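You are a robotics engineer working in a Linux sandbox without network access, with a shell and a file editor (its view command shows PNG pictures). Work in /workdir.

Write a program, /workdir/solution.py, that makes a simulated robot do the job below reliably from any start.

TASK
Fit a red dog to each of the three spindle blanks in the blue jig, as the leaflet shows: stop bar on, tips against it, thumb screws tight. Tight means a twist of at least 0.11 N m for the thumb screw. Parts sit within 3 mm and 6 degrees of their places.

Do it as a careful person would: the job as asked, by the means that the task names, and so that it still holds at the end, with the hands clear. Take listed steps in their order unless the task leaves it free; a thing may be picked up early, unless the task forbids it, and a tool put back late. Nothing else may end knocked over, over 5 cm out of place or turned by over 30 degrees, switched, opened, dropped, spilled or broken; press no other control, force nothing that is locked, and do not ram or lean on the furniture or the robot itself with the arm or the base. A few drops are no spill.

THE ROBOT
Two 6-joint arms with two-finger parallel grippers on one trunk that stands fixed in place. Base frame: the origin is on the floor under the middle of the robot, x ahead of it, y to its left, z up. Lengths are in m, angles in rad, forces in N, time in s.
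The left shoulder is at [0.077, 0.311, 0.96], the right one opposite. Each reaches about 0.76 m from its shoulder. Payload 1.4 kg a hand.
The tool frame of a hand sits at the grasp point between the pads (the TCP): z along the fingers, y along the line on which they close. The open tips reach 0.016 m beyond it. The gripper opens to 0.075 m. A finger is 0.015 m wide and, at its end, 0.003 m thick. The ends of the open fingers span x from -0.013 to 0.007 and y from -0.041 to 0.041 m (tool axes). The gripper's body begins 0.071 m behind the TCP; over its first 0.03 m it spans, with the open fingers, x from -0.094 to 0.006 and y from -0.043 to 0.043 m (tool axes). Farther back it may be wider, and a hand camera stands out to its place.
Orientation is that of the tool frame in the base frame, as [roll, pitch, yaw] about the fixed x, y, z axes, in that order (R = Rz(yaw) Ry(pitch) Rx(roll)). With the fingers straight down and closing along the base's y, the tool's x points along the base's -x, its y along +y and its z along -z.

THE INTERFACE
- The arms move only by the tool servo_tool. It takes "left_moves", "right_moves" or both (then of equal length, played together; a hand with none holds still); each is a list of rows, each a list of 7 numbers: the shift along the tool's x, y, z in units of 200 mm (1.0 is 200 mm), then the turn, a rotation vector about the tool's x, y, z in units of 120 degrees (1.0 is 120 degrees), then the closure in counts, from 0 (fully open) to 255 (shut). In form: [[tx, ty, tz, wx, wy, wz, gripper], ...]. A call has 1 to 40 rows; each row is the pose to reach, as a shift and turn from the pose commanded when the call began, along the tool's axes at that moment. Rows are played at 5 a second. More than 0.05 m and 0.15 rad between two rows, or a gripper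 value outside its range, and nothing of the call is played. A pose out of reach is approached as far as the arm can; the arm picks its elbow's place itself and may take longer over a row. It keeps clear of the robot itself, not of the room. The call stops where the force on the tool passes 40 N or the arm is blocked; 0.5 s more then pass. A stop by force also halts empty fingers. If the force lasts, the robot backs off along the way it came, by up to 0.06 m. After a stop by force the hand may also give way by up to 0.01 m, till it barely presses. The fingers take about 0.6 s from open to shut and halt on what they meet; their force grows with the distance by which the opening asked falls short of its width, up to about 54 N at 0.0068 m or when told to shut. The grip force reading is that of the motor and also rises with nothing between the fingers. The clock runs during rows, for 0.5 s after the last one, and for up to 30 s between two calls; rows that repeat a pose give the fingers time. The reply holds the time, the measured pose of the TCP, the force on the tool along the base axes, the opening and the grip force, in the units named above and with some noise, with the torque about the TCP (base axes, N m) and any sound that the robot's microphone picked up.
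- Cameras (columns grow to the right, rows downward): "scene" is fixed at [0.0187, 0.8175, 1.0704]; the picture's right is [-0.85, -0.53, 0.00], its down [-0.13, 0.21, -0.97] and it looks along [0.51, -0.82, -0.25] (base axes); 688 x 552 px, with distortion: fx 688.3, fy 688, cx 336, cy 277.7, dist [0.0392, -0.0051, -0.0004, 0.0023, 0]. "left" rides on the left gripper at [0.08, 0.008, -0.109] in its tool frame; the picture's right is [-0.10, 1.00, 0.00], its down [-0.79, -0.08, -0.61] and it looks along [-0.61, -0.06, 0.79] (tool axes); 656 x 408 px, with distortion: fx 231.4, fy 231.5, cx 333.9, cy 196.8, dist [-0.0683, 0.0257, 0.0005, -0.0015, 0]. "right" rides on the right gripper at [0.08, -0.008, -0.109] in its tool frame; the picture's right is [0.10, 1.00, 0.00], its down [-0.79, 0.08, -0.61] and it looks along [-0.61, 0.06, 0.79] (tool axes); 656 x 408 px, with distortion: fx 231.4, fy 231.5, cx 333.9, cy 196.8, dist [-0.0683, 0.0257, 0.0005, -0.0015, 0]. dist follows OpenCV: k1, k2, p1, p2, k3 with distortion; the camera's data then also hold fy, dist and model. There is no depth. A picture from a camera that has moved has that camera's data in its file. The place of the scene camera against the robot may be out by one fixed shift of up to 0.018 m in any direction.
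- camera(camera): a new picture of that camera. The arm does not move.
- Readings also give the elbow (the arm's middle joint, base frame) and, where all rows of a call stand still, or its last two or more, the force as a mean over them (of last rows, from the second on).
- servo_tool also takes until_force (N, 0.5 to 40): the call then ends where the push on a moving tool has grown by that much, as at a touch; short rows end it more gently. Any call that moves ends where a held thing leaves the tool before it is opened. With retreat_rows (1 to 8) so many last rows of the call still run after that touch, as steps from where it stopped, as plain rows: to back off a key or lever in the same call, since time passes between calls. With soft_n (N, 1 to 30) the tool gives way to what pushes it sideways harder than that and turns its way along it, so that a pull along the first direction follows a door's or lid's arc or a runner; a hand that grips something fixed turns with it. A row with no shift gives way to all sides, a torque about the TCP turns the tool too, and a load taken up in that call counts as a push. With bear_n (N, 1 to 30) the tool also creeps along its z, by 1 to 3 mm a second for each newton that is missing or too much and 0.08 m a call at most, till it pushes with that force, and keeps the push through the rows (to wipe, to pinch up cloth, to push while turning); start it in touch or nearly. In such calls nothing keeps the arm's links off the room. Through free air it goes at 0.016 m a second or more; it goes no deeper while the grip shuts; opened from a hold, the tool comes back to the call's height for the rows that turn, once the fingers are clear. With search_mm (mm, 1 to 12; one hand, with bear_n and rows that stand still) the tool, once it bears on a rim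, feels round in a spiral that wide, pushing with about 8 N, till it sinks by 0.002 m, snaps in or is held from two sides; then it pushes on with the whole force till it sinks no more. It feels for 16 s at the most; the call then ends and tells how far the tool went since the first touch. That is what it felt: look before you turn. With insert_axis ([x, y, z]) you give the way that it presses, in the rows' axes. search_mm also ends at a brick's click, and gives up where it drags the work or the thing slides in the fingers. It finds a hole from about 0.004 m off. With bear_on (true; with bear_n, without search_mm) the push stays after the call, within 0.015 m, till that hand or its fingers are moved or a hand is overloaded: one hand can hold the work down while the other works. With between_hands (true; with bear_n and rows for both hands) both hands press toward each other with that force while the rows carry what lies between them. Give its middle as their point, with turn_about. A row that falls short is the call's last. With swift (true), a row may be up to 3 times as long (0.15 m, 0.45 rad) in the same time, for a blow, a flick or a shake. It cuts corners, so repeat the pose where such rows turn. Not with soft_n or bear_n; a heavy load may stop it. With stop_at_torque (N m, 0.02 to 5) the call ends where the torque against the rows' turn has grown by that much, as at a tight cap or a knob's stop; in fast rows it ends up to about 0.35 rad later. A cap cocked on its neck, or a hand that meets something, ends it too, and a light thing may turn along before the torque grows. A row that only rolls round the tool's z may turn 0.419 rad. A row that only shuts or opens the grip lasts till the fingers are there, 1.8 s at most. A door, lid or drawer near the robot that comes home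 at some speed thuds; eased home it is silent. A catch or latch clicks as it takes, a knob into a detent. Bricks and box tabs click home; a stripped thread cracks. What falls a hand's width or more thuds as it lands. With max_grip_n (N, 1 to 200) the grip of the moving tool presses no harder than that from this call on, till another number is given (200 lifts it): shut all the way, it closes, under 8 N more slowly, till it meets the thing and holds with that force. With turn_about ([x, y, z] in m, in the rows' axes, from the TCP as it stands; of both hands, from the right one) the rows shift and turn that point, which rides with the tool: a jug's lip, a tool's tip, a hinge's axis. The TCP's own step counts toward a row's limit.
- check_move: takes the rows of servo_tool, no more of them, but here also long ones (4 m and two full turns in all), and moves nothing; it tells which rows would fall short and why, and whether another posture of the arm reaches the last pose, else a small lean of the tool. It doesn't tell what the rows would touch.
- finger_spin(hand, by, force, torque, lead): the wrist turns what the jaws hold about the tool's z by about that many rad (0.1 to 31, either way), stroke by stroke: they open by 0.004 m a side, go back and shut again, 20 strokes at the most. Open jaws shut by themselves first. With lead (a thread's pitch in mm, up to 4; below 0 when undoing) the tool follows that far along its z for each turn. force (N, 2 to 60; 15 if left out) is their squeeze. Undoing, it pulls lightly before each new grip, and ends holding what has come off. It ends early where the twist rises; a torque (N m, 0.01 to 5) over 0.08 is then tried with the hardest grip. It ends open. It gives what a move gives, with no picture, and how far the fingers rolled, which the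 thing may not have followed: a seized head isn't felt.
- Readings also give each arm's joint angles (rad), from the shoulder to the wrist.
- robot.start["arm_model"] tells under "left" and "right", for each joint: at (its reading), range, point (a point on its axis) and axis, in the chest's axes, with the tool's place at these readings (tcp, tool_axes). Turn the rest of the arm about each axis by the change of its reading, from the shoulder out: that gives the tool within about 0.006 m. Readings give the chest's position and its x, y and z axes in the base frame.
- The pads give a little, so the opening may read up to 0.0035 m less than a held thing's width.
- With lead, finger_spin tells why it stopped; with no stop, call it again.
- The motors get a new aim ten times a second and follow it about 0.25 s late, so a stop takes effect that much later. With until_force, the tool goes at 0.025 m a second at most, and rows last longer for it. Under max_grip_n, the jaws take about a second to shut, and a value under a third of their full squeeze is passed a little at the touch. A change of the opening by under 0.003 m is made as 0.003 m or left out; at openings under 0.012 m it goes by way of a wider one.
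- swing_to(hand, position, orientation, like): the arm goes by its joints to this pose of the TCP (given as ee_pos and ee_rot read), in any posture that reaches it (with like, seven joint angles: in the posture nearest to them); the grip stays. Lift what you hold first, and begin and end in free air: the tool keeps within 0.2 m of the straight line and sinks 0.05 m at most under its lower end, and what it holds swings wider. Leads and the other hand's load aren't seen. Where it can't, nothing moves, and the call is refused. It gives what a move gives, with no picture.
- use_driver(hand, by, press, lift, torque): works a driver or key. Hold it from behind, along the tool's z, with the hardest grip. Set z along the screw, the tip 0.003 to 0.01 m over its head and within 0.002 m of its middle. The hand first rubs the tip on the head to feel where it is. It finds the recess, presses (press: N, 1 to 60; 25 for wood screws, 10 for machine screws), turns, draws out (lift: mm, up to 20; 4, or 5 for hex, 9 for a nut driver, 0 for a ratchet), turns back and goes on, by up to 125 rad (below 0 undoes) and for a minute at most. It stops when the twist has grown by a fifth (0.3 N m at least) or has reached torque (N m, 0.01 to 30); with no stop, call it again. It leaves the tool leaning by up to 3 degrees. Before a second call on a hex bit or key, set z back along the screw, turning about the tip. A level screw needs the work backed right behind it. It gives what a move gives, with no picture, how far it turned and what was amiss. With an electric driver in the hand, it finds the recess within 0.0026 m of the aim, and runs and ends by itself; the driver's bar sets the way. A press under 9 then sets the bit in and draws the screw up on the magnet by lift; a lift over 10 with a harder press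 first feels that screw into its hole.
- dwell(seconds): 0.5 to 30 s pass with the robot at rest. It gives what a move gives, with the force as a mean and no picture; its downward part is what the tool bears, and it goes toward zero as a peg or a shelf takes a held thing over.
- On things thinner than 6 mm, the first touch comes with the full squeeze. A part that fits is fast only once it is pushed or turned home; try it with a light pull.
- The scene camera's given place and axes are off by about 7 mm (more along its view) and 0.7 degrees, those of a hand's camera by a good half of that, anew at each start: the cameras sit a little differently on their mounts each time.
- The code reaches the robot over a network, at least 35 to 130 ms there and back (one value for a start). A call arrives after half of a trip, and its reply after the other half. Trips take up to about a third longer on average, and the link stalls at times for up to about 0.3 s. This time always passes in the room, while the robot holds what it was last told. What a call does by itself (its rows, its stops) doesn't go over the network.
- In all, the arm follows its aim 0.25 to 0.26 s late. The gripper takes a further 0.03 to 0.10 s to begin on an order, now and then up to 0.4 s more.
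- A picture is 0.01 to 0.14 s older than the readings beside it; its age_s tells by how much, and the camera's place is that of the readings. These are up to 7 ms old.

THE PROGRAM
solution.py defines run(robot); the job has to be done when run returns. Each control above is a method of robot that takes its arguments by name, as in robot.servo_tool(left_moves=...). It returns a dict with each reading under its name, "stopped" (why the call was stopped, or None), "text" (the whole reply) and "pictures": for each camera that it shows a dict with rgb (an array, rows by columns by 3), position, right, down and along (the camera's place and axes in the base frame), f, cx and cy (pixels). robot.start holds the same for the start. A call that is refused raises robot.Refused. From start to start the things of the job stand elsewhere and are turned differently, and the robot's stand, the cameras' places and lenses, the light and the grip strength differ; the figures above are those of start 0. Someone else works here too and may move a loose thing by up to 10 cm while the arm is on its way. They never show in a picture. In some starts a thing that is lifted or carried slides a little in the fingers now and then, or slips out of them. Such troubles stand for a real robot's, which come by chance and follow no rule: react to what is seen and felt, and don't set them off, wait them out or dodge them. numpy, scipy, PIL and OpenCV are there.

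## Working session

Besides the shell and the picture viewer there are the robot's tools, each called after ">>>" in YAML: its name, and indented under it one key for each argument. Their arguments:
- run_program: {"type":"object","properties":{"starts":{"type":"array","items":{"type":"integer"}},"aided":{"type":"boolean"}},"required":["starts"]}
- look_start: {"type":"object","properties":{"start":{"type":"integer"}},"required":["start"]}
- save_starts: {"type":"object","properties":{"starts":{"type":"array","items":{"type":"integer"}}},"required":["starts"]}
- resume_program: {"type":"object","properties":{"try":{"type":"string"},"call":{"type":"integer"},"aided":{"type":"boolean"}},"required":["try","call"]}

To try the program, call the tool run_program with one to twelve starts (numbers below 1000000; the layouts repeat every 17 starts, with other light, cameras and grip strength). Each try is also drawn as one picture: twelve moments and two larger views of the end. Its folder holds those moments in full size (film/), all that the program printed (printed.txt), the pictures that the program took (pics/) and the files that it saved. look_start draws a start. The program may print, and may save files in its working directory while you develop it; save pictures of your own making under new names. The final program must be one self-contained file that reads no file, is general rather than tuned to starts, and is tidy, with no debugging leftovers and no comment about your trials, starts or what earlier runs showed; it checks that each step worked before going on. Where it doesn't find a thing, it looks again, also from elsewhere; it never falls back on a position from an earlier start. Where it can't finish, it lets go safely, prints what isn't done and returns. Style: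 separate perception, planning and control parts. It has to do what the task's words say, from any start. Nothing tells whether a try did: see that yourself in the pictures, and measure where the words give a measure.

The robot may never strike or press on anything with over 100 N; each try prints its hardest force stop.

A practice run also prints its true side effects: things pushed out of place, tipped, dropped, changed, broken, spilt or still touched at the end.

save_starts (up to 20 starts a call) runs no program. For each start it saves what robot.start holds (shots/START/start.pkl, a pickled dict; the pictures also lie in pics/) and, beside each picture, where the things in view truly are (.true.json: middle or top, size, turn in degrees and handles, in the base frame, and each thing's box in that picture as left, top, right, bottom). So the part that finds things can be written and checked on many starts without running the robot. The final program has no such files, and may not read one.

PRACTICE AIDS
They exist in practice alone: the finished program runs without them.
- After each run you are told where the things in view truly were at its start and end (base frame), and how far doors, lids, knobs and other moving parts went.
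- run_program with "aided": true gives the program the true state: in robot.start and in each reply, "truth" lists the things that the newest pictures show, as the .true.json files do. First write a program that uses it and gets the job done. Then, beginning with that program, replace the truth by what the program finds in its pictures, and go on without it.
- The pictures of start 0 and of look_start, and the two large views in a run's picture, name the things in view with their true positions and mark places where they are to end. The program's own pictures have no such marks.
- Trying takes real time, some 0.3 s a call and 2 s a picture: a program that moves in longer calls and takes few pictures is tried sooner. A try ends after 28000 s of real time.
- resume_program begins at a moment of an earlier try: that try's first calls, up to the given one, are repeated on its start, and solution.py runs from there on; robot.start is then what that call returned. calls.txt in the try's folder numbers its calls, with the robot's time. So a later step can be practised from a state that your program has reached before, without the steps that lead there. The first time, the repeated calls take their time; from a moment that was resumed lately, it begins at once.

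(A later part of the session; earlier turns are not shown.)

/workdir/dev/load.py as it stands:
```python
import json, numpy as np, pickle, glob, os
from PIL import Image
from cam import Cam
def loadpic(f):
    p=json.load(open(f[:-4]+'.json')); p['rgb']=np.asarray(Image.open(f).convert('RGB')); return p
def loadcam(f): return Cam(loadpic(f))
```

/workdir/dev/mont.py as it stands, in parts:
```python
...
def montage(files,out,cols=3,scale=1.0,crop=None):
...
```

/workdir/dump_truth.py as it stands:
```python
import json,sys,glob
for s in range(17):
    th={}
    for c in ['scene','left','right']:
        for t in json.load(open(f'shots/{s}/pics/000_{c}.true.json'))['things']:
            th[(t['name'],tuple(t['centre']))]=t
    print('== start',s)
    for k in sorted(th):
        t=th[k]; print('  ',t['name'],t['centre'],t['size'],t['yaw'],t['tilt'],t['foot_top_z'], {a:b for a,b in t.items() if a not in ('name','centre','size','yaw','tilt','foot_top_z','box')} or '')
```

```bash
cd /workdir && python3 dump_truth.py | head -150; ls runs/004_start3/pics | head -60; cat dev/zoom.py dev/mont.py
```

```text
== start 0
   carrier dog [0.531, 0.221, 0.784] [0.012, 0.025, 0.061] -94.0 0 [0.753, 0.814] 
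   carrier dog [0.535, 0.28, 0.784] [0.012, 0.025, 0.061] -94.0 0 [0.753, 0.814] 
   carrier dog [0.54, 0.34, 0.784] [0.012, 0.025, 0.061] -94.0 0 [0.753, 0.814] 
   dog board [0.535, 0.28, 0.763] [0.2, 0.21, 0.046] -94.0 0 [0.74, 0.786] 
   spindle blank [0.517, -0.192, 0.77] [0.012, 0.012, 0.14] 147.0 90 [0.764, 0.776] 
   spindle blank [0.565, -0.206, 0.77] [0.012, 0.012, 0.14] 73.0 90 [0.764, 0.776] 
   spindle blank [0.613, -0.22, 0.77] [0.012, 0.012, 0.14] 0.0 90 [0.764, 0.776] 
   stop bar [0.605, 0.275, 0.761] [0.016, 0.14, 0.022] -4.0 0 [0.75, 0.772] 
   thumb screw [0.38, 0.369, 0.751] [0.022, 0.022, 0.035] -44.0 90 [0.737, 0.765] 
   thumb screw [0.383, 0.175, 0.751] [0.022, 0.022, 0.035] -163.0 90 [0.738, 0.764] 
   thumb screw [0.421, 0.458, 0.751] [0.022, 0.022, 0.035] 104.0 90 [0.737, 0.765] 
== start 1
   blank board [0.534, -0.31, 0.755] [0.2, 0.21, 0.031] -88.0 0 [0.74, 0.771] 
   carrier dog [0.56, 0.138, 0.784] [0.012, 0.025, 0.061] -107.0 0 [0.753, 0.814] 
   carrier dog [0.577, 0.195, 0.784] [0.012, 0.025, 0.061] -107.0 0 [0.753, 0.814] 
   carrier dog [0.595, 0.253, 0.784] [0.012, 0.025, 0.061] -107.0 0 [0.753, 0.814] 
   dog board [0.577, 0.195, 0.763] [0.2, 0.21, 0.046] -107.0 0 [0.74, 0.786] 
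   spindle blank [0.485, -0.311, 0.77] [0.012, 0.012, 0.14] 165.0 90 [0.764, 0.776] 
   spindle blank [0.534, -0.31, 0.77] [0.012, 0.012, 0.14] 92.0 90 [0.764, 0.776] 
   spindle blank [0.584, -0.308, 0.77] [0.012, 0.012, 0.14] 18.0 90 [0.764, 0.776] 
   stop bar [0.644, 0.175, 0.761] [0.016, 0.14, 0.022] -17.0 0 [0.75, 0.772] 
   thumb screw [0.389, 0.202, 0.751] [0.022, 0.022, 0.035] -142.0 90 [0.737, 0.765] 
   thumb screw [0.422, 0.155, 0.751] [0.022, 0.022, 0.035] -96.0 90 [0.738, 0.764] 
   thumb screw [0.474, 0.193, 0.758] [0.022, 0.022, 0.035] 72.0 70 [0.742, 0.775] 
== start 2
   blank board [0.476, -0.318, 0.755] [0.2, 0.21, 0.031] -102.0 0 [0.74, 0.771] 
   carrier dog [0.552, 0.214, 0.784] [0.012, 0.025, 0.061] -83.0 0 [0.753, 0.814] 
   carrier dog [0.559, 0.155, 0.784] [0.012, 0.025, 0.061] -83.0 0 [0.753, 0.814] 
   carrier dog [0.567, 0.095, 0.784] [0.012, 0.025, 0.061] -83.0 0 [0.753, 0.814] 
   dog board [0.559, 0.155, 0.763] [0.2, 0.21, 0.046] -83.0 0 [0.74, 0.786] 
   spindle blank [0.427, -0.307, 0.77] [0.012, 0.012, 0.14] 152.0 90 [0.764, 0.776] 
   spindle blank [0.476, -0.318, 0.77] [0.012, 0.012, 0.14] 78.0 90 [0.764, 0.776] 
   spindle blank [0.525, -0.328, 0.77] [0.012, 0.012, 0.14] 5.0 90 [0.764, 0.776] 
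   stop bar [0.682, 0.194, 0.759] [0.016, 0.14, 0.022] -97.0 6 [0.74, 0.777] 
   thumb screw [0.4, 0.182, 0.751] [0.022, 0.022, 0.035] -142.0 90 [0.737, 0.766] 
   thumb screw [0.484, 0.006, 0.757] [0.022, 0.022, 0.035] 77.0 180 [0.74, 0.775] 
   thumb screw [0.525, 0.113, 0.758] [0.022, 0.022, 0.035] 98.0 70 [0.742, 0.775] 
== start 3
   carrier dog [0.462, 0.308, 0.784] [0.012, 0.025, 0.061] -87.0 0 [0.753, 0.814] 
   carrier dog [0.465, 0.249, 0.784] [0.012, 0.025, 0.061] -87.0 0 [0.753, 0.814] 
   carrier dog [0.469, 0.189, 0.784] [0.012, 0.025, 0.061] -87.0 0 [0.753, 0.814] 
   dog board [0.465, 0.249, 0.763] [0.2, 0.21, 0.046] -87.0 0 [0.74, 0.786] 
   spindle blank [0.507, -0.229, 0.77] [0.012, 0.012, 0.14] 150.0 90 [0.764, 0.776] 
   spindle blank [0.555, -0.241, 0.77] [0.012, 0.012, 0.14] 76.0 90 [0.764, 0.776] 
   spindle blank [0.604, -0.253, 0.77] [0.012, 0.012, 0.14] 2.0 90 [0.764, 0.776] 
   stop bar [0.566, 0.269, 0.761] [0.016, 0.14, 0.022] 13.0 0 [0.75, 0.772] 
   thumb screw [0.353, 0.122, 0.751] [0.022, 0.022, 0.035] -100.0 90 [0.739, 0.763] 
   thumb screw [0.356, 0.444, 0.751] [0.022, 0.022, 0.035] 87.0 90 [0.736, 0.766] 
   thumb screw [0.421, 0.275, 0.758] [0.022, 0.022, 0.035] 97.0 70 [0.742, 0.775] 
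== start 4
   blank board [0.501, -0.352, 0.755] [0.2, 0.21, 0.031] -89.0 0 [0.74, 0.771] 
   carrier dog [0.555, 0.176, 0.784] [0.012, 0.025, 0.061] -89.0 0 [0.753, 0.814] 
   carrier dog [0.557, 0.116, 0.784] [0.012, 0.025, 0.061] -89.0 0 [0.753, 0.814] 
   carrier dog [0.558, 0.057, 0.784] [0.012, 0.025, 0.061] -89.0 0 [0.753, 0.814] 
   dog board [0.557, 0.116, 0.763] [0.2, 0.21, 0.046] -89.0 0 [0.74, 0.786] 
   spindle blank [0.451, -0.354, 0.77] [0.012, 0.012, 0.14] 165.0 90 [0.764, 0.776] 
   spindle blank [0.501, -0.352, 0.77] [0.012, 0.012, 0.14] 91.0 90 [0.764, 0.776] 
   spindle blank [0.551, -0.351, 0.77] [0.012, 0.012, 0.14] 18.0 90 [0.764, 0.776] 
   stop bar [0.65, 0.127, 0.761] [0.016, 0.14, 0.022] 54.0 0 [0.75, 0.772] 
   thumb screw [0.386, 0.112, 0.751] [0.022, 0.022, 0.035] -94.0 90 [0.737, 0.765] 
   thumb screw [0.435, 0.046, 0.751] [0.022, 0.022, 0.035] -143.0 90 [0.738, 0.764] 
   thumb screw [0.449, 0.158, 0.753] [0.022, 0.022, 0.035] -127.0 96 [0.737, 0.769] 
== start 5
   blank board [0.541, -0.165, 0.755] [0.2, 0.21, 0.031] -86.0 0 [0.74, 0.771] 
   carrier dog [0.504, 0.426, 0.784] [0.012, 0.025, 0.061] -84.0 0 [0.753, 0.814] 
   carrier dog [0.51, 0.366, 0.784] [0.012, 0.025, 0.061] -84.0 0 [0.753, 0.814] 
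   carrier dog [0.516, 0.306, 0.784] [0.012, 0.025, 0.061] -84.0 0 [0.753, 0.814] 
   dog board [0.51, 0.366, 0.763] [0.2, 0.21, 0.046] -84.0 0 [0.74, 0.786] 
   spindle blank [0.491, -0.168, 0.77] [0.012, 0.012, 0.14] 168.0 90 [0.764, 0.776] 
   spindle blank [0.541, -0.165, 0.77] [0.012, 0.012, 0.14] 94.0 90 [0.764, 0.776] 
   spindle blank [0.591, -0.161, 0.77] [0.012, 0.012, 0.14] 21.0 90 [0.764, 0.776] 
   stop bar [0.603, 0.409, 0.761] [0.016, 0.14, 0.022] 136.0 0 [0.75, 0.772] 
   thumb screw [0.324, 0.468, 0.751] [0.022, 0.022, 0.035] 157.0 90 [0.736, 0.766] 
   thumb screw [0.403, 0.38, 0.753] [0.022, 0.022, 0.035] -124.0 97 [0.738, 0.768] 
   thumb screw [0.485, 0.204, 0.751] [0.022, 0.022, 0.035] -44.0 90 [0.739, 0.763] 
== start 6
   blank board [0.518, -0.215, 0.755] [0.2, 0.21, 0.031] -100.0 0 [0.74, 0.771] 
   carrier dog [0.572, 0.302, 0.784] [0.012, 0.025, 0.061] -81.0 0 [0.753, 0.814] 
   carrier dog [0.581, 0.243, 0.784] [0.012, 0.025, 0.061] -81.0 0 [0.753, 0.814] 
   carrier dog [0.59, 0.184, 0.784] [0.012, 0.025, 0.061] -81.0 0 [0.753, 0.814] 
   dog board [0.581, 0.243, 0.763] [0.2, 0.21, 0.046] -81.0 0 [0.74, 0.786] 
   spindle blank [0.468, -0.206, 0.77] [0.012, 0.012, 0.14] 154.0 90 [0.764, 0.776] 
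   spindle blank [0.518, -0.215, 0.77] [0.012, 0.012, 0.14] 80.0 90 [0.764, 0.776] 
   spindle blank [0.567, -0.223, 0.77] [0.012, 0.012, 0.14] 7.0 90 [0.764, 0.776] 
   stop bar [0.65, 0.254, 0.761] [0.016, 0.14, 0.022] 9.0 0 [0.75, 0.772] 
   thumb screw [0.374, 0.18, 0.751] [0.022, 0.022, 0.035] 48.0 90 [0.74, 0.762] 
   thumb screw [0.407, 0.319, 0.751] [0.022, 0.022, 0.035] -103.0 90 [0.738, 0.764] 
   thumb screw [0.482, 0.248, 0.758] [0.022, 0.022, 0.035] -80.0 70 [0.742, 0.775] 
== start 7
   carrier dog [0.515, 0.311, 0.784] [0.012, 0.025, 0.061] -81.0 0 [0.753, 0.814] 
   carrier dog [0.525, 0.252, 0.784] [0.012, 0.025, 0.061] -81.0 0 [0.753, 0.814] 
   carrier dog [0.534, 0.192, 0.784] [0.012, 0.025, 0.061] -81.0 0 [0.753, 0.814] 
   dog board [0.525, 0.252, 0.763] [0.2, 0.21, 0.046] -81.0 0 [0.74, 0.786] 
   spindle blank [0.528, -0.232, 0.77] [0.012, 0.012, 0.14] 145.0 90 [0.764, 0.776] 
   spindle blank [0.575, -0.248, 0.77] [0.012, 0.012, 0.14] 71.0 90 [0.764, 0.776] 
   spindle blank [0.623, -0.265, 0.77] [0.012, 0.012, 0.14] -3.0 90 [0.764, 0.776] 
   stop bar [0.705, 0.263, 0.751] [0.016, 0.14, 0.022] 179.0 0 [0.74, 0.762] 
   thumb screw [0.388, 0.303, 0.757] [0.022, 0.022, 0.035] -177.0 180 [0.74, 0.775] 
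   thumb screw [0.434, 0.118, 0.751] [0.022, 0.022, 0.035] -116.0 90 [0.738, 0.764] 
   thumb screw [0.481, 0.289, 0.758] [0.022, 0.022, 0.035] 80.0 70 [0.742, 0.775] 
== start 8
   blank board [0.43, -0.29, 0.755] [0.2, 0.21, 0.031] -114.0 0 [0.74, 0.771] 
   carrier dog [0.571, 0.131, 0.784] [0.012, 0.025, 0.061] -91.0 0 [0.753, 0.814] 
   carrier dog [0.571, 0.191, 0.784] [0.012, 0.025, 0.061] -91.0 0 [0.753, 0.814] 
   carrier dog [0.572, 0.251, 0.784] [0.012, 0.025, 0.061] -91.0 0 [0.753, 0.814] 
   dog board [0.571, 0.191, 0.763] [0.2, 0.21, 0.046] -91.0 0 [0.74, 0.786] 
   spindle blank [0.384, -0.269, 0.77] [0.012, 0.012, 0.14] 140.0 90 [0.764, 0.776] 
   spindle blank [0.43, -0.29, 0.77] [0.012, 0.012, 0.14] 66.0 90 [0.764, 0.776] 
   spindle blank [0.475, -0.31, 0.77] [0.012, 0.012, 0.14] -7.0 90 [0.764, 0.776] 
   stop bar [0.684, 0.22, 0.76] [0.016, 0.14, 0.022] -104.0 8 [0.74, 0.78] 
   thumb screw [0.424, 0.266, 0.751] [0.022, 0.022, 0.035] -179.0 90 [0.738, 0.764] 
   thumb screw [0.446, 0.229, 0.751] [0.022, 0.022, 0.035] 152.0 90 [0.737, 0.765] 
   thumb screw [0.498, 0.095, 0.758] [0.022, 0.022, 0.035] 1.0 70 [0.742, 0.775] 
== start 9
   carrier dog [0.573, 0.259, 0.784] [0.012, 0.025, 0.061] -90.0 0 [0.753, 0.814] 
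   carrier dog [0.573, 0.319, 0.784] [0.012, 0.025, 0.061] -90.0 0 [0.753, 0.814] 
   carrier dog [0.574, 0.379, 0.784] [0.012, 0.025, 0.061] -90.0 0 [0.753, 0.814] 
   dog board [0.573, 0.319, 0.763] [0.2, 0.21, 0.046] -90.0 0 [0.74, 0.786] 
   spindle blank [0.481, -0.14, 0.77] [0.012, 0.012, 0.14] 147.0 90 [0.764, 0.776] 
   spindle blank [0.529, -0.154, 0.77] [0.012, 0.012, 0.14] 74.0 90 [0.764, 0.776] 
   spindle blank [0.577, -0.168, 0.77] [0.012, 0.012, 0.14] 0.0 90 [0.764, 0.776] 
   stop bar [0.643, 0.318, 0.761] [0.016, 0.14, 0.022] 0.0 0 [0.75, 0.772] 
   thumb screw [0.409, 0.239, 0.751] [0.022, 0.022, 0.035] 8.0 90 [0.737, 0.765] 
   thumb screw [0.409, 0.325, 0.751] [0.022, 0.022, 0.035] 142.0 90 [0.738, 0.764] 
   thumb screw [0.501, 0.469, 0.751] [0.022, 0.022, 0.035] 80.0 90 [0.74, 0.762] 
== start 10
   blank board [0.563, -0.245, 0.755] [0.2, 0.21, 0.031] -102.0 0 [0.74, 0.771] 
   carrier dog [0.564, 0.207, 0.784] [0.012, 0.025, 0.061] -96.0 0 [0.753, 0.814] 
   carrier dog [0.57, 0.266, 0.784] [0.012, 0.025, 0.061] -96.0 0 [0.753, 0.814] 
   carrier dog [0.576, 0.326, 0.784] [0.012, 0.025, 0.061] -96.0 0 [0.753, 0.814] 
   dog board [0.57, 0.266, 0.763] [0.2, 0.21, 0.046] -96.0 0 [0.74, 0.786] 
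   spindle blank [0.514, -0.235, 0.77] [0.012, 0.012, 0.14] 151.0 90 [0.764, 0.776] 
   spindle blank [0.563, -0.245, 0.77] [0.012, 0.012, 0.14] 78.0 90 [0.764, 0.776] 
   spindle blank [0.612, -0.256, 0.77] [0.012, 0.012, 0.14] 4.0 90 [0.764, 0.776] 
   stop bar [0.687, 0.291, 0.76] [0.016, 0.14, 0.022] -48.0 10 [0.74, 0.779] 
   thumb screw [0.41, 0.196, 0.751] [0.022, 0.022, 0.035] -172.0 90 [0.738, 0.764] 
   thumb screw [0.477, 0.183, 0.758] [0.022, 0.022, 0.035] -10.0 70 [0.742, 0.775] 
   thumb screw [0.548, 0.341, 0.758] [0.022, 0.022, 0.035] 31.0 70 [0.742, 0.775] 
== start 11
   carrier dog [0.529, 0.383, 0.784] [0.012, 0.025, 0.061] -89.0 0 [0.753, 0.814] 
   carrier dog [0.53, 0.323, 0.784] [0.012, 0.025, 0.061] -89.0 0 [0.753, 0.814] 
   carrier dog [0.531, 0.263, 0.784] [0.012, 0.025, 0.061] -89.0 0 [0.753, 0.814] 
   dog board [0.53, 0.323, 0.763] [0.2, 0.21, 0.046] -89.0 0 [0.74, 0.786] 
   spindle blank [0.514, -0.136, 0.77] [0.012, 0.012, 0.14] 130.0 90 [0.764, 0.776] 
   spindle blank [0.556, -0.163, 0.77] [0.012, 0.012, 0.14] 57.0 90 [0.764, 0.776] 
   spindle blank [0.598, -0.191, 0.77] [0.012, 0.012, 0.14] -17.0 90 [0.764, 0.776] 
   stop bar [0.617, 0.294, 0.761] [0.016, 0.14, 0.022] -90.0 0 [0.75, 0.772] 
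   thumb screw [0.371, 0.378, 0.751] [0.022, 0.022, 0.035] 125.0 90 [0.737, 0.765] 
   thumb screw [0.397, 0.316, 0.751] [0.022, 0.022, 0.035] -130.0 90 [0.738, 0.764] 
000_left.json
000_left.png
000_right.json
000_right.png
000_scene.json
000_scene.png
003_left.json
003_left.png
007_left.json
007_left.png
010_left.json
010_left.png
014_left.json
014_left.png
017_left.json
017_left.png
021_left.json
021_left.png
024_left.json
024_left.png
028_left.json
028_left.png
031_left.json
031_left.png
035_left.json
035_left.png
038_left.json
038_left.png
041_left.json
041_left.png
045_left.json
045_left.png
048_left.json
048_left.png
052_left.json
052_left.png
055_left.json
055_left.png
059_left.json
059_left.png
062_left.json
062_left.png
066_left.json
066_left.png
069_left.json
069_left.png
073_left.json
073_left.png
076_left.json
076_left.png
080_left.json
080_left.png
083_left.json
083_left.png
087_left.json
087_left.png
090_left.json
090_left.png
095_right.json
095_right.png
import sys
from PIL import Image, ImageDraw
import numpy as np
def zoom(f,box,k,out=None,gamma=1.0,step=20):
    im=Image.open(f).convert('RGB') if isinstance(f,str) else Image.fromarray(f)
    im=im.crop(box).resize(((box[2]-box[0])*k,(box[3]-box[1])*k),Image.BICUBIC)
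    if gamma!=1: im=Image.fromarray((255*(np.asarray(im)/255.)**gamma).astype('uint8'))
    d=ImageDraw.Draw(im)
    for x in range((box[0]//step+1)*step,box[2],step):
        X=(x-box[0]+.5)*k; d.line([X,0,X,8],fill=(255,255,0)); d.text((X+2,8),str(x),fill=(255,255,0))
        for y in range((box[1]//step+1)*step,box[3],step):
            Y=(y-box[1]+.5)*k; d.point([(X,Y),(X+1,Y),(X-1,Y),(X,Y+1),(X,Y-1)],fill=(255,255,0))
    for y in range((box[1]//step+1)*step,box[3],step):
        Y=(y-box[1]+.5)*k; d.line([0,Y,8,Y],fill=(255,255,0)); d.text((10,Y-5),str(y),fill=(255,255,0))
    if out: im.save(out)
    return im
def side(ims,out):
    W=Image.new('RGB',(sum(i.width for i in ims),max(i.height for i in ims)));x=0
    for i in ims: W.paste(i,(x,0));x+=i.width
    W.save(out)
import sys,glob
from PIL import Image, ImageDraw
def montage(files,out,cols=3,scale=1.0,crop=None):
    ims=[]
    for f in files:
        im=Image.open(f).convert('RGB')
        if crop: im=im.crop(crop)
        im=im.resize((int(im.width*scale),int(im.height*scale)),Image.LANCZOS)
        ImageDraw.Draw(im).text((3,3),f.split('/')[-1],fill=(255,255,0)); ims.append(im)
    w=max(i.width for i in ims);h=max(i.height for i in ims)
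    W=Image.new('RGB',(w*cols,h*((len(ims)+cols-1)//cols)))
    for i,im in enumerate(ims): W.paste(im,((i%cols)*w,(i//cols)*h))
    W.save(out)
```

View /workdir/start0/pics/000_scene.png

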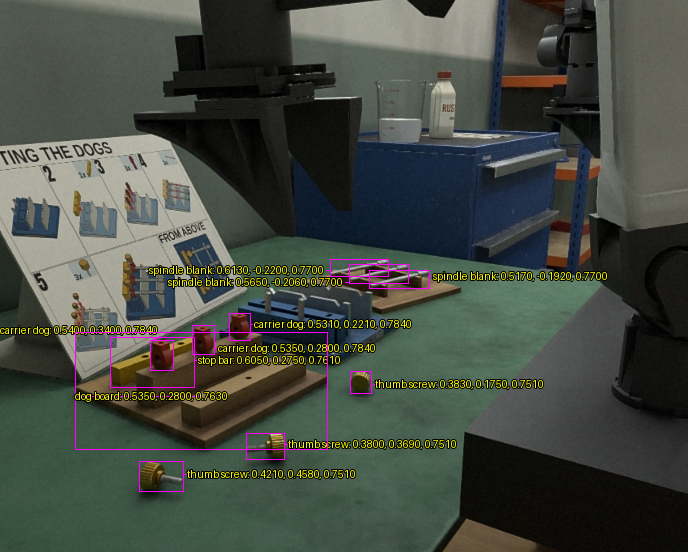

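```bash
cd /workdir/dev && python3 -c "
from mont import montage
import glob
f=sorted(glob.glob('../runs/004_start3/pics/*_left.png'))
montage([f[i] for i in (0,2,6,10,14,20)],'/tmp/m.png',cols=2,scale=1.0)
"; cd ..; python3 dump_truth.py | sed -n 140,215p
```

```text
== start 11
   carrier dog [0.529, 0.383, 0.784] [0.012, 0.025, 0.061] -89.0 0 [0.753, 0.814] 
   carrier dog [0.53, 0.323, 0.784] [0.012, 0.025, 0.061] -89.0 0 [0.753, 0.814] 
   carrier dog [0.531, 0.263, 0.784] [0.012, 0.025, 0.061] -89.0 0 [0.753, 0.814] 
   dog board [0.53, 0.323, 0.763] [0.2, 0.21, 0.046] -89.0 0 [0.74, 0.786] 
   spindle blank [0.514, -0.136, 0.77] [0.012, 0.012, 0.14] 130.0 90 [0.764, 0.776] 
   spindle blank [0.556, -0.163, 0.77] [0.012, 0.012, 0.14] 57.0 90 [0.764, 0.776] 
   spindle blank [0.598, -0.191, 0.77] [0.012, 0.012, 0.14] -17.0 90 [0.764, 0.776] 
   stop bar [0.617, 0.294, 0.761] [0.016, 0.14, 0.022] -90.0 0 [0.75, 0.772] 
   thumb screw [0.371, 0.378, 0.751] [0.022, 0.022, 0.035] 125.0 90 [0.737, 0.765] 
   thumb screw [0.397, 0.316, 0.751] [0.022, 0.022, 0.035] -130.0 90 [0.738, 0.764] 
   thumb screw [0.512, 0.202, 0.751] [0.022, 0.022, 0.035] -105.0 90 [0.737, 0.765] 
== start 12
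   blank board [0.493, -0.309, 0.755] [0.2, 0.21, 0.031] -78.0 0 [0.74, 0.771] 
   carrier dog [0.55, 0.115, 0.784] [0.012, 0.025, 0.061] -90.0 0 [0.753, 0.814] 
   carrier dog [0.55, 0.175, 0.784] [0.012, 0.025, 0.061] -90.0 0 [0.753, 0.814] 
   carrier dog [0.55, 0.235, 0.784] [0.012, 0.025, 0.061] -90.0 0 [0.753, 0.814] 
   dog board [0.55, 0.175, 0.763] [0.2, 0.21, 0.046] -90.0 0 [0.74, 0.786] 
   spindle blank [0.444, -0.319, 0.77] [0.012, 0.012, 0.14] 176.0 90 [0.764, 0.776] 
   spindle blank [0.493, -0.309, 0.77] [0.012, 0.012, 0.14] 102.0 90 [0.764, 0.776] 
   spindle blank [0.542, -0.298, 0.77] [0.012, 0.012, 0.14] 28.0 90 [0.764, 0.776] 
   stop bar [0.658, 0.179, 0.761] [0.016, 0.14, 0.022] 49.0 10 [0.74, 0.781] 
   thumb screw [0.406, 0.212, 0.751] [0.022, 0.022, 0.035] -170.0 90 [0.738, 0.764] 
   thumb screw [0.427, 0.134, 0.751] [0.022, 0.022, 0.035] 114.0 90 [0.738, 0.764] 
   thumb screw [0.462, 0.308, 0.751] [0.022, 0.022, 0.035] -12.0 90 [0.737, 0.765] 
== start 13
   blank board [0.456, -0.234, 0.755] [0.2, 0.21, 0.031] -83.0 0 [0.74, 0.771] 
   carrier dog [0.565, 0.189, 0.784] [0.012, 0.025, 0.061] -97.0 0 [0.753, 0.814] 
   carrier dog [0.572, 0.249, 0.784] [0.012, 0.025, 0.061] -97.0 0 [0.753, 0.814] 
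   carrier dog [0.58, 0.309, 0.784] [0.012, 0.025, 0.061] -97.0 0 [0.753, 0.814] 
   dog board [0.572, 0.249, 0.763] [0.2, 0.21, 0.046] -97.0 0 [0.74, 0.786] 
   spindle blank [0.407, -0.24, 0.77] [0.012, 0.012, 0.14] 171.0 90 [0.764, 0.776] 
   spindle blank [0.456, -0.234, 0.77] [0.012, 0.012, 0.14] 97.0 90 [0.764, 0.776] 
   spindle blank [0.506, -0.228, 0.77] [0.012, 0.012, 0.14] 23.0 90 [0.764, 0.776] 
   stop bar [0.64, 0.276, 0.761] [0.016, 0.14, 0.022] 167.0 0 [0.75, 0.772] 
   thumb screw [0.384, 0.155, 0.751] [0.022, 0.022, 0.035] -156.0 90 [0.736, 0.766] 
   thumb screw [0.454, 0.269, 0.751] [0.022, 0.022, 0.035] -143.0 90 [0.74, 0.762] 
   thumb screw [0.523, 0.403, 0.751] [0.022, 0.022, 0.035] -69.0 90 [0.737, 0.765] 
== start 14
   blank board [0.554, -0.282, 0.755] [0.2, 0.21, 0.031] -99.0 0 [0.74, 0.771] 
   carrier dog [0.543, 0.268, 0.784] [0.012, 0.025, 0.061] -84.0 0 [0.753, 0.814] 
   carrier dog [0.549, 0.208, 0.784] [0.012, 0.025, 0.061] -84.0 0 [0.753, 0.814] 
   carrier dog [0.555, 0.149, 0.784] [0.012, 0.025, 0.061] -84.0 0 [0.753, 0.814] 
   dog board [0.549, 0.208, 0.763] [0.2, 0.21, 0.046] -84.0 0 [0.74, 0.786] 
   spindle blank [0.505, -0.274, 0.77] [0.012, 0.012, 0.14] 155.0 90 [0.764, 0.776] 
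   spindle blank [0.554, -0.282, 0.77] [0.012, 0.012, 0.14] 81.0 90 [0.764, 0.776] 
   spindle blank [0.603, -0.29, 0.77] [0.012, 0.012, 0.14] 7.0 90 [0.764, 0.776] 
   stop bar [0.619, 0.215, 0.761] [0.016, 0.14, 0.022] 6.0 0 [0.75, 0.772] 
   thumb screw [0.382, 0.179, 0.751] [0.022, 0.022, 0.035] -150.0 90 [0.738, 0.764] 
   thumb screw [0.43, 0.02, 0.757] [0.022, 0.022, 0.035] -166.0 180 [0.74, 0.775] 
   thumb screw [0.44, 0.227, 0.754] [0.022, 0.022, 0.035] 116.0 46 [0.733, 0.774] 
== start 15
   carrier dog [0.498, 0.275, 0.784] [0.012, 0.025, 0.061] -76.0 0 [0.753, 0.814] 
   carrier dog [0.512, 0.216, 0.784] [0.012, 0.025, 0.061] -76.0 0 [0.753, 0.814] 
   carrier dog [0.527, 0.158, 0.784] [0.012, 0.025, 0.061] -76.0 0 [0.753, 0.814] 
   dog board [0.512, 0.216, 0.763] [0.2, 0.21, 0.046] -76.0 0 [0.74, 0.786] 
   spindle blank [0.528, -0.292, 0.77] [0.012, 0.012, 0.14] 143.0 90 [0.764, 0.776] 
   spindle blank [0.575, -0.31, 0.77] [0.012, 0.012, 0.14] 70.0 90 [0.764, 0.776] 
   spindle blank [0.622, -0.327, 0.77] [0.012, 0.012, 0.14] -4.0 90 [0.764, 0.776] 
   stop bar [0.612, 0.279, 0.76] [0.016, 0.14, 0.022] -73.0 8 [0.74, 0.78] 
   thumb screw [0.373, 0.144, 0.751] [0.022, 0.022, 0.035] 21.0 90 [0.737, 0.765] 
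   thumb screw [0.381, 0.278, 0.754] [0.022, 0.022, 0.035] -173.0 46 [0.734, 0.774] 
   thumb screw [0.527, 0.09, 0.751] [0.022, 0.022, 0.035] -125.0 90 [0.738, 0.764] 
== start 16
   blank board [0.494, -0.21, 0.755] [0.2, 0.21, 0.031] -90.0 0 [0.74, 0.771] 
   carrier dog [0.376, 0.274, 0.784] [0.012, 0.025, 0.061] -58.0 0 [0.753, 0.814] 
   carrier dog [0.407, 0.223, 0.784] [0.012, 0.025, 0.061] -58.0 0 [0.753, 0.814] 
   carrier dog [0.439, 0.172, 0.784] [0.012, 0.025, 0.061] -58.0 0 [0.753, 0.814] 
   dog board [0.407, 0.223, 0.763] [0.2, 0.21, 0.046] -58.0 0 [0.74, 0.786] 
   spindle blank [0.444, -0.21, 0.77] [0.012, 0.012, 0.14] 164.0 90 [0.764, 0.776] 
   spindle blank [0.494, -0.21, 0.77] [0.012, 0.012, 0.14] 90.0 90 [0.764, 0.776] 
   spindle blank [0.544, -0.21, 0.77] [0.012, 0.012, 0.14] 16.0 90 [0.764, 0.776] 
   stop bar [0.542, 0.265, 0.748] [0.016, 0.14, 0.022] 35.0 90 [0.74, 0.756] 
   thumb screw [0.264, 0.221, 0.751] [0.022, 0.022, 0.035] 150.0 90 [0.738, 0.764] 
   thumb screw [0.348, 0.049, 0.751] [0.022, 0.022, 0.035] 67.0 90 [0.738, 0.764] 
   thumb screw [0.38, 0.197, 0.761] [0.022, 0.022, 0.035] 17.0 90 [0.747, 0.775] 
```

View /tmp/m.png

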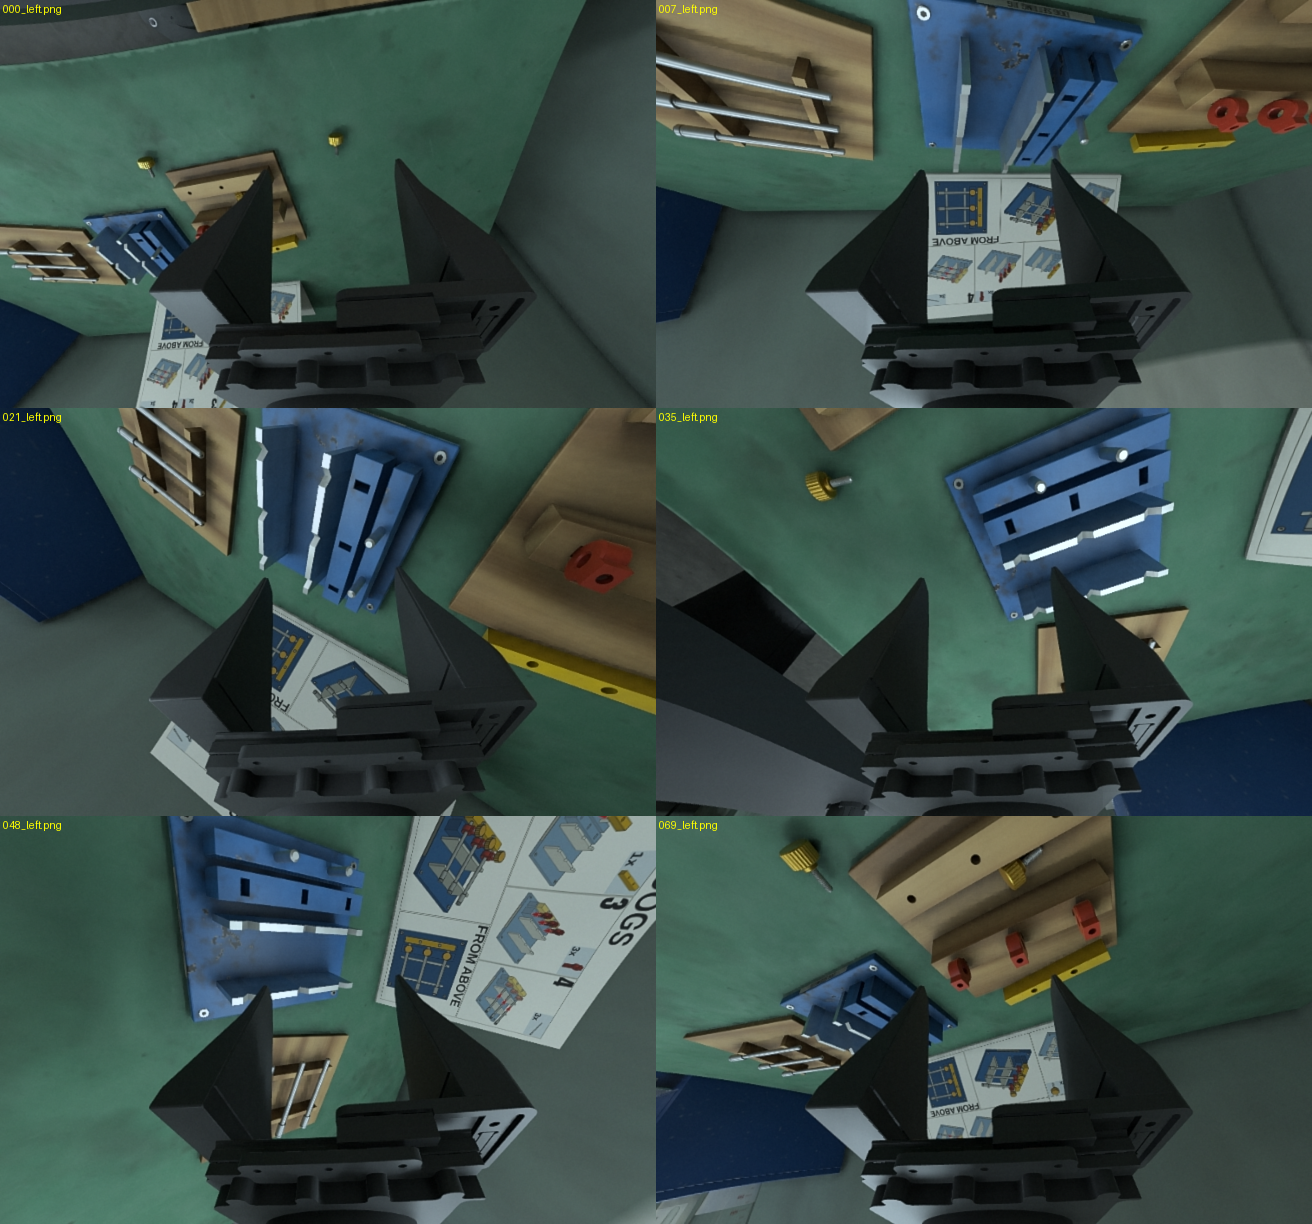

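```bash
cd /workdir && cat solution.py; ls runs/00[67]*/; cat dev/kinerr.py; python3 - <<'E'
import pickle
L=pickle.load(open('/workdir/runs/004_start3/log.pkl','rb'))
for n,kw,r in L[:3]:
    print(n,kw,{k:v for k,v in r.items() if k not in('pictures','truth')})
E
```

```text
import sys; sys.path.insert(0,'/workdir/dev')
from explore import *
np.set_printoptions(precision=1,suppress=True,linewidth=150)
def run(robot):
    LOG.append(('start',{},robot.start))
    L=Arm(robot,'left'); rng=np.random.default_rng(0)
    for T0 in (pose(ry(np.radians(-20))@rz(-0.6)@R0,[0.5,0.05,0.88]),pose(ry(np.radians(-40))@rz(-0.6)@R0,[0.5,0.05,0.88])):
      L.swing(T0); print(ik('left',T0))
      def at(d): return pose(T0[:3,:3],T0[:3,3]+np.array(d)/1000)
      for mode in range(3):
        E=[]
        for k in range(7):
            d=rng.uniform(-1,1,3)*[1,1,0]*(mode==2)
            if mode==0: L.rows([at((0,0,15))]*2+[at((0,0,0))]*2)
            else: L.rows([at((0,0,15)+d)]*2+[at((0,0,15-i)+d) for i in range(1,16)]+[at(d)])
            T=read_pose(L.r,'left'); E.append(np.r_[(T[:3,3]-L.cmd[:3,3])*1000,(read_q(L.r,'left')-ik('left',L.cmd))*1000])
        print(mode); print(np.array(E)[1:].mean(0),np.array(E)[1:].std(0)); print(np.array(E)[:,:3].T)
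    save()
runs/006_start12/:
calls.txt
film
film.png
log.pkl
pics
printed.txt
solution.py

runs/007_start12/:
calls.txt
film
film.png
log.pkl
pics
printed.txt
solution.py
from load import *; from models0 import *; from kin import *
from scipy.optimize import least_squares
np.set_printoptions(precision=2,suppress=True,linewidth=170)
L=pickle.load(open('/workdir/runs/004_start3/log.pkl','rb'))
def data(side,views):
    out=[]; last=None
    for n,kw,r in L:
        if n=='dwell': last=r
        if n=='camera' and kw['camera']==side:
            p=r['pictures'][side]
            for c,T,m in views:
                if np.allclose(c.T[:3,3],p['position'],atol=2e-4): out.append((ik(side,read_pose(last,side)),inv(read_pose(last,side))@c.T,inv(T),last))
    return out
for side,f in(('left','dogfit.pkl'),('right','blankfit.pkl')):
    D=data(side,pickle.load(open(f,'rb'))[1]); C=D[0][1]; print(side,len(D)); print(C.round(4).tolist())
    def feats(q):
        a=q[1]; b=q[1]+q[2]-np.pi/2; c=b+q[3]-np.pi/2
        return np.sin(a),np.cos(b),np.sin(c)
    def pred(x,q):
        s1,c2,s3=feats(q); dq=x[:6].copy(); 
        dq[1]+=x[18]*s1+x[19]*c2; dq[2]+=x[20]*c2+x[22]*s3; dq[3]+=x[21]*s3; dq[4]+=x[23]*np.cos(q[4])
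        dq+=x[24:30]*(q-[0,.8,1.2,1.2,1.57,0])
        return pose(Rot.from_rotvec(x[6:9]).as_matrix(),np.zeros(3))@pose(np.eye(3),x[9:12])@fk(side,q+dq)@C@pose(Rot.from_rotvec(x[12:15]).as_matrix(),x[15:18])
    def err(x):
        o=[]
        for q,_,T,_ in D:
            P=pred(x,q)@inv(C); T=T@inv(C); o.append(np.r_[(T[:3,3]-P[:3,3])*1000,np.degrees(Rot.from_matrix(T[:3,:3]@P[:3,:3].T).as_rotvec())])
        return np.array(o)
    for name,sd in (('none',[1e-6]*30),('offsets',[.05]*6+[.003]*3+[.002]*3+[.007]*3+[.004]*3+[1e-6]*12),('sag',[.05]*6+[.003]*3+[.002]*3+[.007]*3+[.004]*3+[.05]*6+[1e-6]*6),('gain',[.05]*6+[.003]*3+[.002]*3+[.007]*3+[.004]*3+[.05]*12)):
        sd=np.array(sd); s=least_squares(lambda y:np.r_[(err(y*sd)*[2,2,2,5,5,5]).ravel(),y],np.zeros(30)); x=s.x*sd
        print(name,'rms',np.sqrt((err(x)**2).mean(0))); print('   dq',np.degrees(x[:6]),'cam',np.degrees(x[12:15]),x[15:18]*1000,'sag',np.degrees(x[18:24]),np.degrees(x[24:]))
    print(err(x)[:14])
start {} {'stopped': None, 'text': 'clock: 0.0\nleft_ee_pos: [0.2726, 0.4477, 0.9838]\nleft_ee_rot: [3.127, -0.002, -3.14]\nleft_force: [0.9, 1.2, 0.3]\nleft_moment: [0.0, -0.03, -0.02]\nleft_finger_gap: 0.075\nleft_grip_force: 0.1\nleft_joint angles: [-0.515, 0.086, 0.0, 1.721, 1.33, 1.583, -0.513]\nleft_elbow: [0.097, 0.3208, 1.223]\nright_ee_pos: [0.2492, -0.4732, 1.0298]\nright_ee_rot: [-3.136, 0.002, 3.14]\nright_force: [0.5, 0.6, -0.1]\nright_moment: [0.04, -0.01, -0.02]\nright_finger_gap: 0.075\nright_grip_force: 0.1\nright_joint angles: [-0.637, 0.082, 0.0, 1.541, 1.513, 1.574, -0.635]\nright_elbow: [0.0931, -0.3252, 1.2231]\nchest position: [-0.0001, 0.0, 0.9599]\nchest axes: [[1.0, 0.0, 0.0], [0.0, 1.0, 0.0], [0.0, 0.0, 1.0]]', 'clock': 0.0, 'left_ee_pos': [0.2726, 0.4477, 0.9838], 'left_ee_rot':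 [3.127, -0.002, -3.14], 'left_force': [0.9, 1.2, 0.3], 'left_moment': [0.0, -0.03, -0.02], 'left_finger_gap': 0.075, 'left_grip_force': 0.1, 'left_joint angles': [-0.515, 0.086, 0.0, 1.721, 1.33, 1.583, -0.513], 'left_elbow': [0.097, 0.3208, 1.223], 'right_ee_pos': [0.2492, -0.4732, 1.0298], 'right_ee_rot': [-3.136, 0.002, 3.14], 'right_force': [0.5, 0.6, -0.1], 'right_moment': [0.04, -0.01, -0.02], 'right_finger_gap': 0.075, 'right_grip_force': 0.1, 'right_joint angles': [-0.637, 0.082, 0.0, 1.541, 1.513, 1.574, -0.635], 'right_elbow': [0.0931, -0.3252, 1.2231], 'chest position': [-0.0001, 0.0, 0.9599], 'chest axes': [[1.0, 0.0, 0.0], [0.0, 1.0, 0.0], [0.0, 0.0, 1.0]], 'arm_model': {'left': {'at': [-0.51557, 0.08622, 0.0, 1.72072, 1.33046, 1.58371, -0.51382], 'range': [[-2.58309, 3.01942], [-1.53589, 2.05949], [0.0, 0.0], [0.03491, 3.05433], [-1.53589, 1.53589], [0.03491, 3.10669], [-2.05949, 2.05949]], 'point': [[0.06, 0.3, -0.0409], [0.0774, 0.3098, 0.0], [0.0774, 0.3098, 0.0], [0.0972, 0.321, 0.263], [0.3166, 0.4454, 0.2641], [0.3513, 0.465, 0.1902], [0.3168, 0.446, 0.1548]], 'axis': [[0.0, 0.0, -1.0], [-0.493, 0.87, 0.0], [0.0, 0.0, 0.0], [-0.493, 0.87, 0.0], [-0.493, 0.87, 0.0], [0.87, 0.493, 0.0043], [0.0026, -0.0133, 0.9999]], 'slides': [False, False, False, False, False, False, False], 'tcp': [0.2725, 0.4477, 0.0239], 'tool_axes': [[-1.0, -0.0017, 0.0026], [-0.0017, 0.9999, 0.0133], [-0.0026, 0.0133, -0.9999]]}, 'right': {'at': [-0.63635, 0.08186, 0.0, 1.54095, 1.51372, 1.57446, -0.6346], 'range': [[-2.58309, 3.01942], [-1.53589, 2.05949], [0.0, 0.0], [0.03491, 3.05433], [-1.53589, 1.53589], [0.03491, 3.10669], [-2.05949, 2.05949]], 'point': [[0.06, -0.3, -0.0409], [0.0761, -0.3119, 0.0], [0.0761, -0.3119, 0.0], [0.0935, -0.3247, 0.2631], [0.2928, -0.472, 0.3103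], [0.3248, -0.4957, 0.2365], [0.2931, -0.4724, 0.201]], 'axis': [[0.0, 0.0, 1.0], [0.5943, 0.8043, 0.0], [0.0, 0.0, 0.0], [0.5943, 0.8043, 0.0], [0.5943, 0.8043, 0.0], [-0.8043, 0.5943, -0.0049], [0.0018, -0.0058, -1.0]], 'slides': [False, False, False, False, False, False, False], 'tcp': [0.2493, -0.4731, 0.0699], 'tool_axes': [[-1.0, 0.0017, -0.0018], [0.0017, 1.0, -0.0058], [0.0018, -0.0058, -1.0]]}}}
swing_to {'hand': 'left', 'position': [0.5124012689031102, 0.006378884263042596, 0.878300791478617], 'orientation': [-2.8618332520997307, 0.29226631655713065, -2.375166233660782]} {'stopped': None, 'text': 'clock: 2.8\nleft_ee_pos: [0.5096, 0.0024, 0.883]\nleft_ee_rot: [-2.852, 0.29, -2.384]\nleft_force: [-1.8, 2.3, -0.8]\nleft_moment: [-0.02, 0.0, -0.06]\nleft_finger_gap: 0.075\nleft_grip_force: 0.0\nleft_joint angles: [0.569, 0.829, 0.0, 1.063, 0.89, 1.768, 1.248]\nleft_elbow: [0.241, 0.1839, 1.1379]\nright_ee_pos: [0.2491, -0.4734, 1.0298]\nright_ee_rot: [-3.136, 0.002, 3.14]\nright_force: [0.3, 0.4, 0.5]\nright_moment: [0.01, -0.01, 0.02]\nright_finger_gap: 0.075\nright_grip_force: 0.1\nright_joint angles: [-0.637, 0.082, 0.0, 1.541, 1.513, 1.574, -0.635]\nright_elbow: [0.0931, -0.3252, 1.2231]\nchest position: [-0.0001, -0.0001, 0.9599]\nchest axes: [[1.0, -0.0002, 0.0], [0.0002, 1.0, 0.0], [0.0, 0.0, 1.0]]', 'clock': 2.8, 'left_ee_pos': [0.5096, 0.0024, 0.883], 'left_ee_rot': [-2.852, 0.29, -2.384], 'left_force': [-1.8, 2.3, -0.8], 'left_moment': [-0.02, 0.0, -0.06], 'left_finger_gap': 0.075, 'left_grip_force': 0.0, 'left_joint angles': [0.569, 0.829, 0.0, 1.063, 0.89, 1.768, 1.248], 'left_elbow': [0.241, 0.1839, 1.1379], 'right_ee_pos': [0.2491, -0.4734, 1.0298], 'right_ee_rot': [-3.136, 0.002, 3.14], 'right_force': [0.3, 0.4, 0.5], 'right_moment': [0.01, -0.01,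 0.02], 'right_finger_gap': 0.075, 'right_grip_force': 0.1, 'right_joint angles': [-0.637, 0.082, 0.0, 1.541, 1.513, 1.574, -0.635], 'right_elbow': [0.0931, -0.3252, 1.2231], 'chest position': [-0.0001, -0.0001, 0.9599], 'chest axes': [[1.0, -0.0002, 0.0], [0.0002, 1.0, 0.0], [0.0, 0.0, 1.0]]}
dwell {'seconds': 0.8} {'stopped': None, 'text': 'clock: 4.1\nleft_ee_pos: [0.511, 0.0043, 0.8829]\nleft_ee_rot: [-2.851, 0.29, -2.381]\nleft_force: [-1.7, 0.3, 0.3]\nleft_mean force: [-1.1, 0.59, -0.13]\nleft_moment: [-0.01, -0.01, -0.01]\nleft_finger_gap: 0.075\nleft_grip_force: 0.2\nleft_joint angles: [0.565, 0.831, 0.0, 1.063, 0.89, 1.768, 1.248]\nleft_elbow: [0.241, 0.1849, 1.1379]\nright_ee_pos: [0.2493, -0.4732, 1.0298]\nright_ee_rot: [-3.136, 0.002, 3.14]\nright_force: [-0.4, -0.4, 0.3]\nright_mean force: [0.04, 0.23, 0.31]\nright_moment: [0.0, 0.0, -0.01]\nright_finger_gap: 0.075\nright_grip_force: 0.1\nright_joint angles: [-0.635, 0.082, 0.0, 1.541, 1.513, 1.574, -0.635]\nright_elbow: [0.0931, -0.3252, 1.2231]\nchest position: [-0.0001, 0.0, 0.9599]\nchest axes: [[1.0, 0.0, 0.0], [0.0, 1.0, 0.0], [0.0, 0.0, 1.0]]', 'clock': 4.1, 'left_ee_pos': [0.511, 0.0043, 0.8829], 'left_ee_rot': [-2.851, 0.29, -2.381], 'left_force': [-1.7, 0.3, 0.3], 'left_mean force': [-1.1, 0.59, -0.13], 'left_moment': [-0.01, -0.01, -0.01], 'left_finger_gap': 0.075, 'left_grip_force': 0.2, 'left_joint angles': [0.565, 0.831, 0.0, 1.063, 0.89, 1.768, 1.248], 'left_elbow': [0.241, 0.1849, 1.1379], 'right_ee_pos': [0.2493, -0.4732, 1.0298], 'right_ee_rot': [-3.136, 0.002, 3.14], 'right_force': [-0.4, -0.4, 0.3], 'right_mean force': [0.04, 0.23, 0.31], 'right_moment': [0.0, 0.0, -0.01], 'right_finger_gap': 0.075, 'right_grip_force': 0.1, 'right_joint angles': [-0.635, 0.082, 0.0, 1.541, 1.513, 1.574, -0.635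], 'right_elbow': [0.0931, -0.3252, 1.2231], 'chest position': [-0.0001, 0.0, 0.9599], 'chest axes': [[1.0, 0.0, 0.0], [0.0, 1.0, 0.0], [0.0, 0.0, 1.0]]}
```

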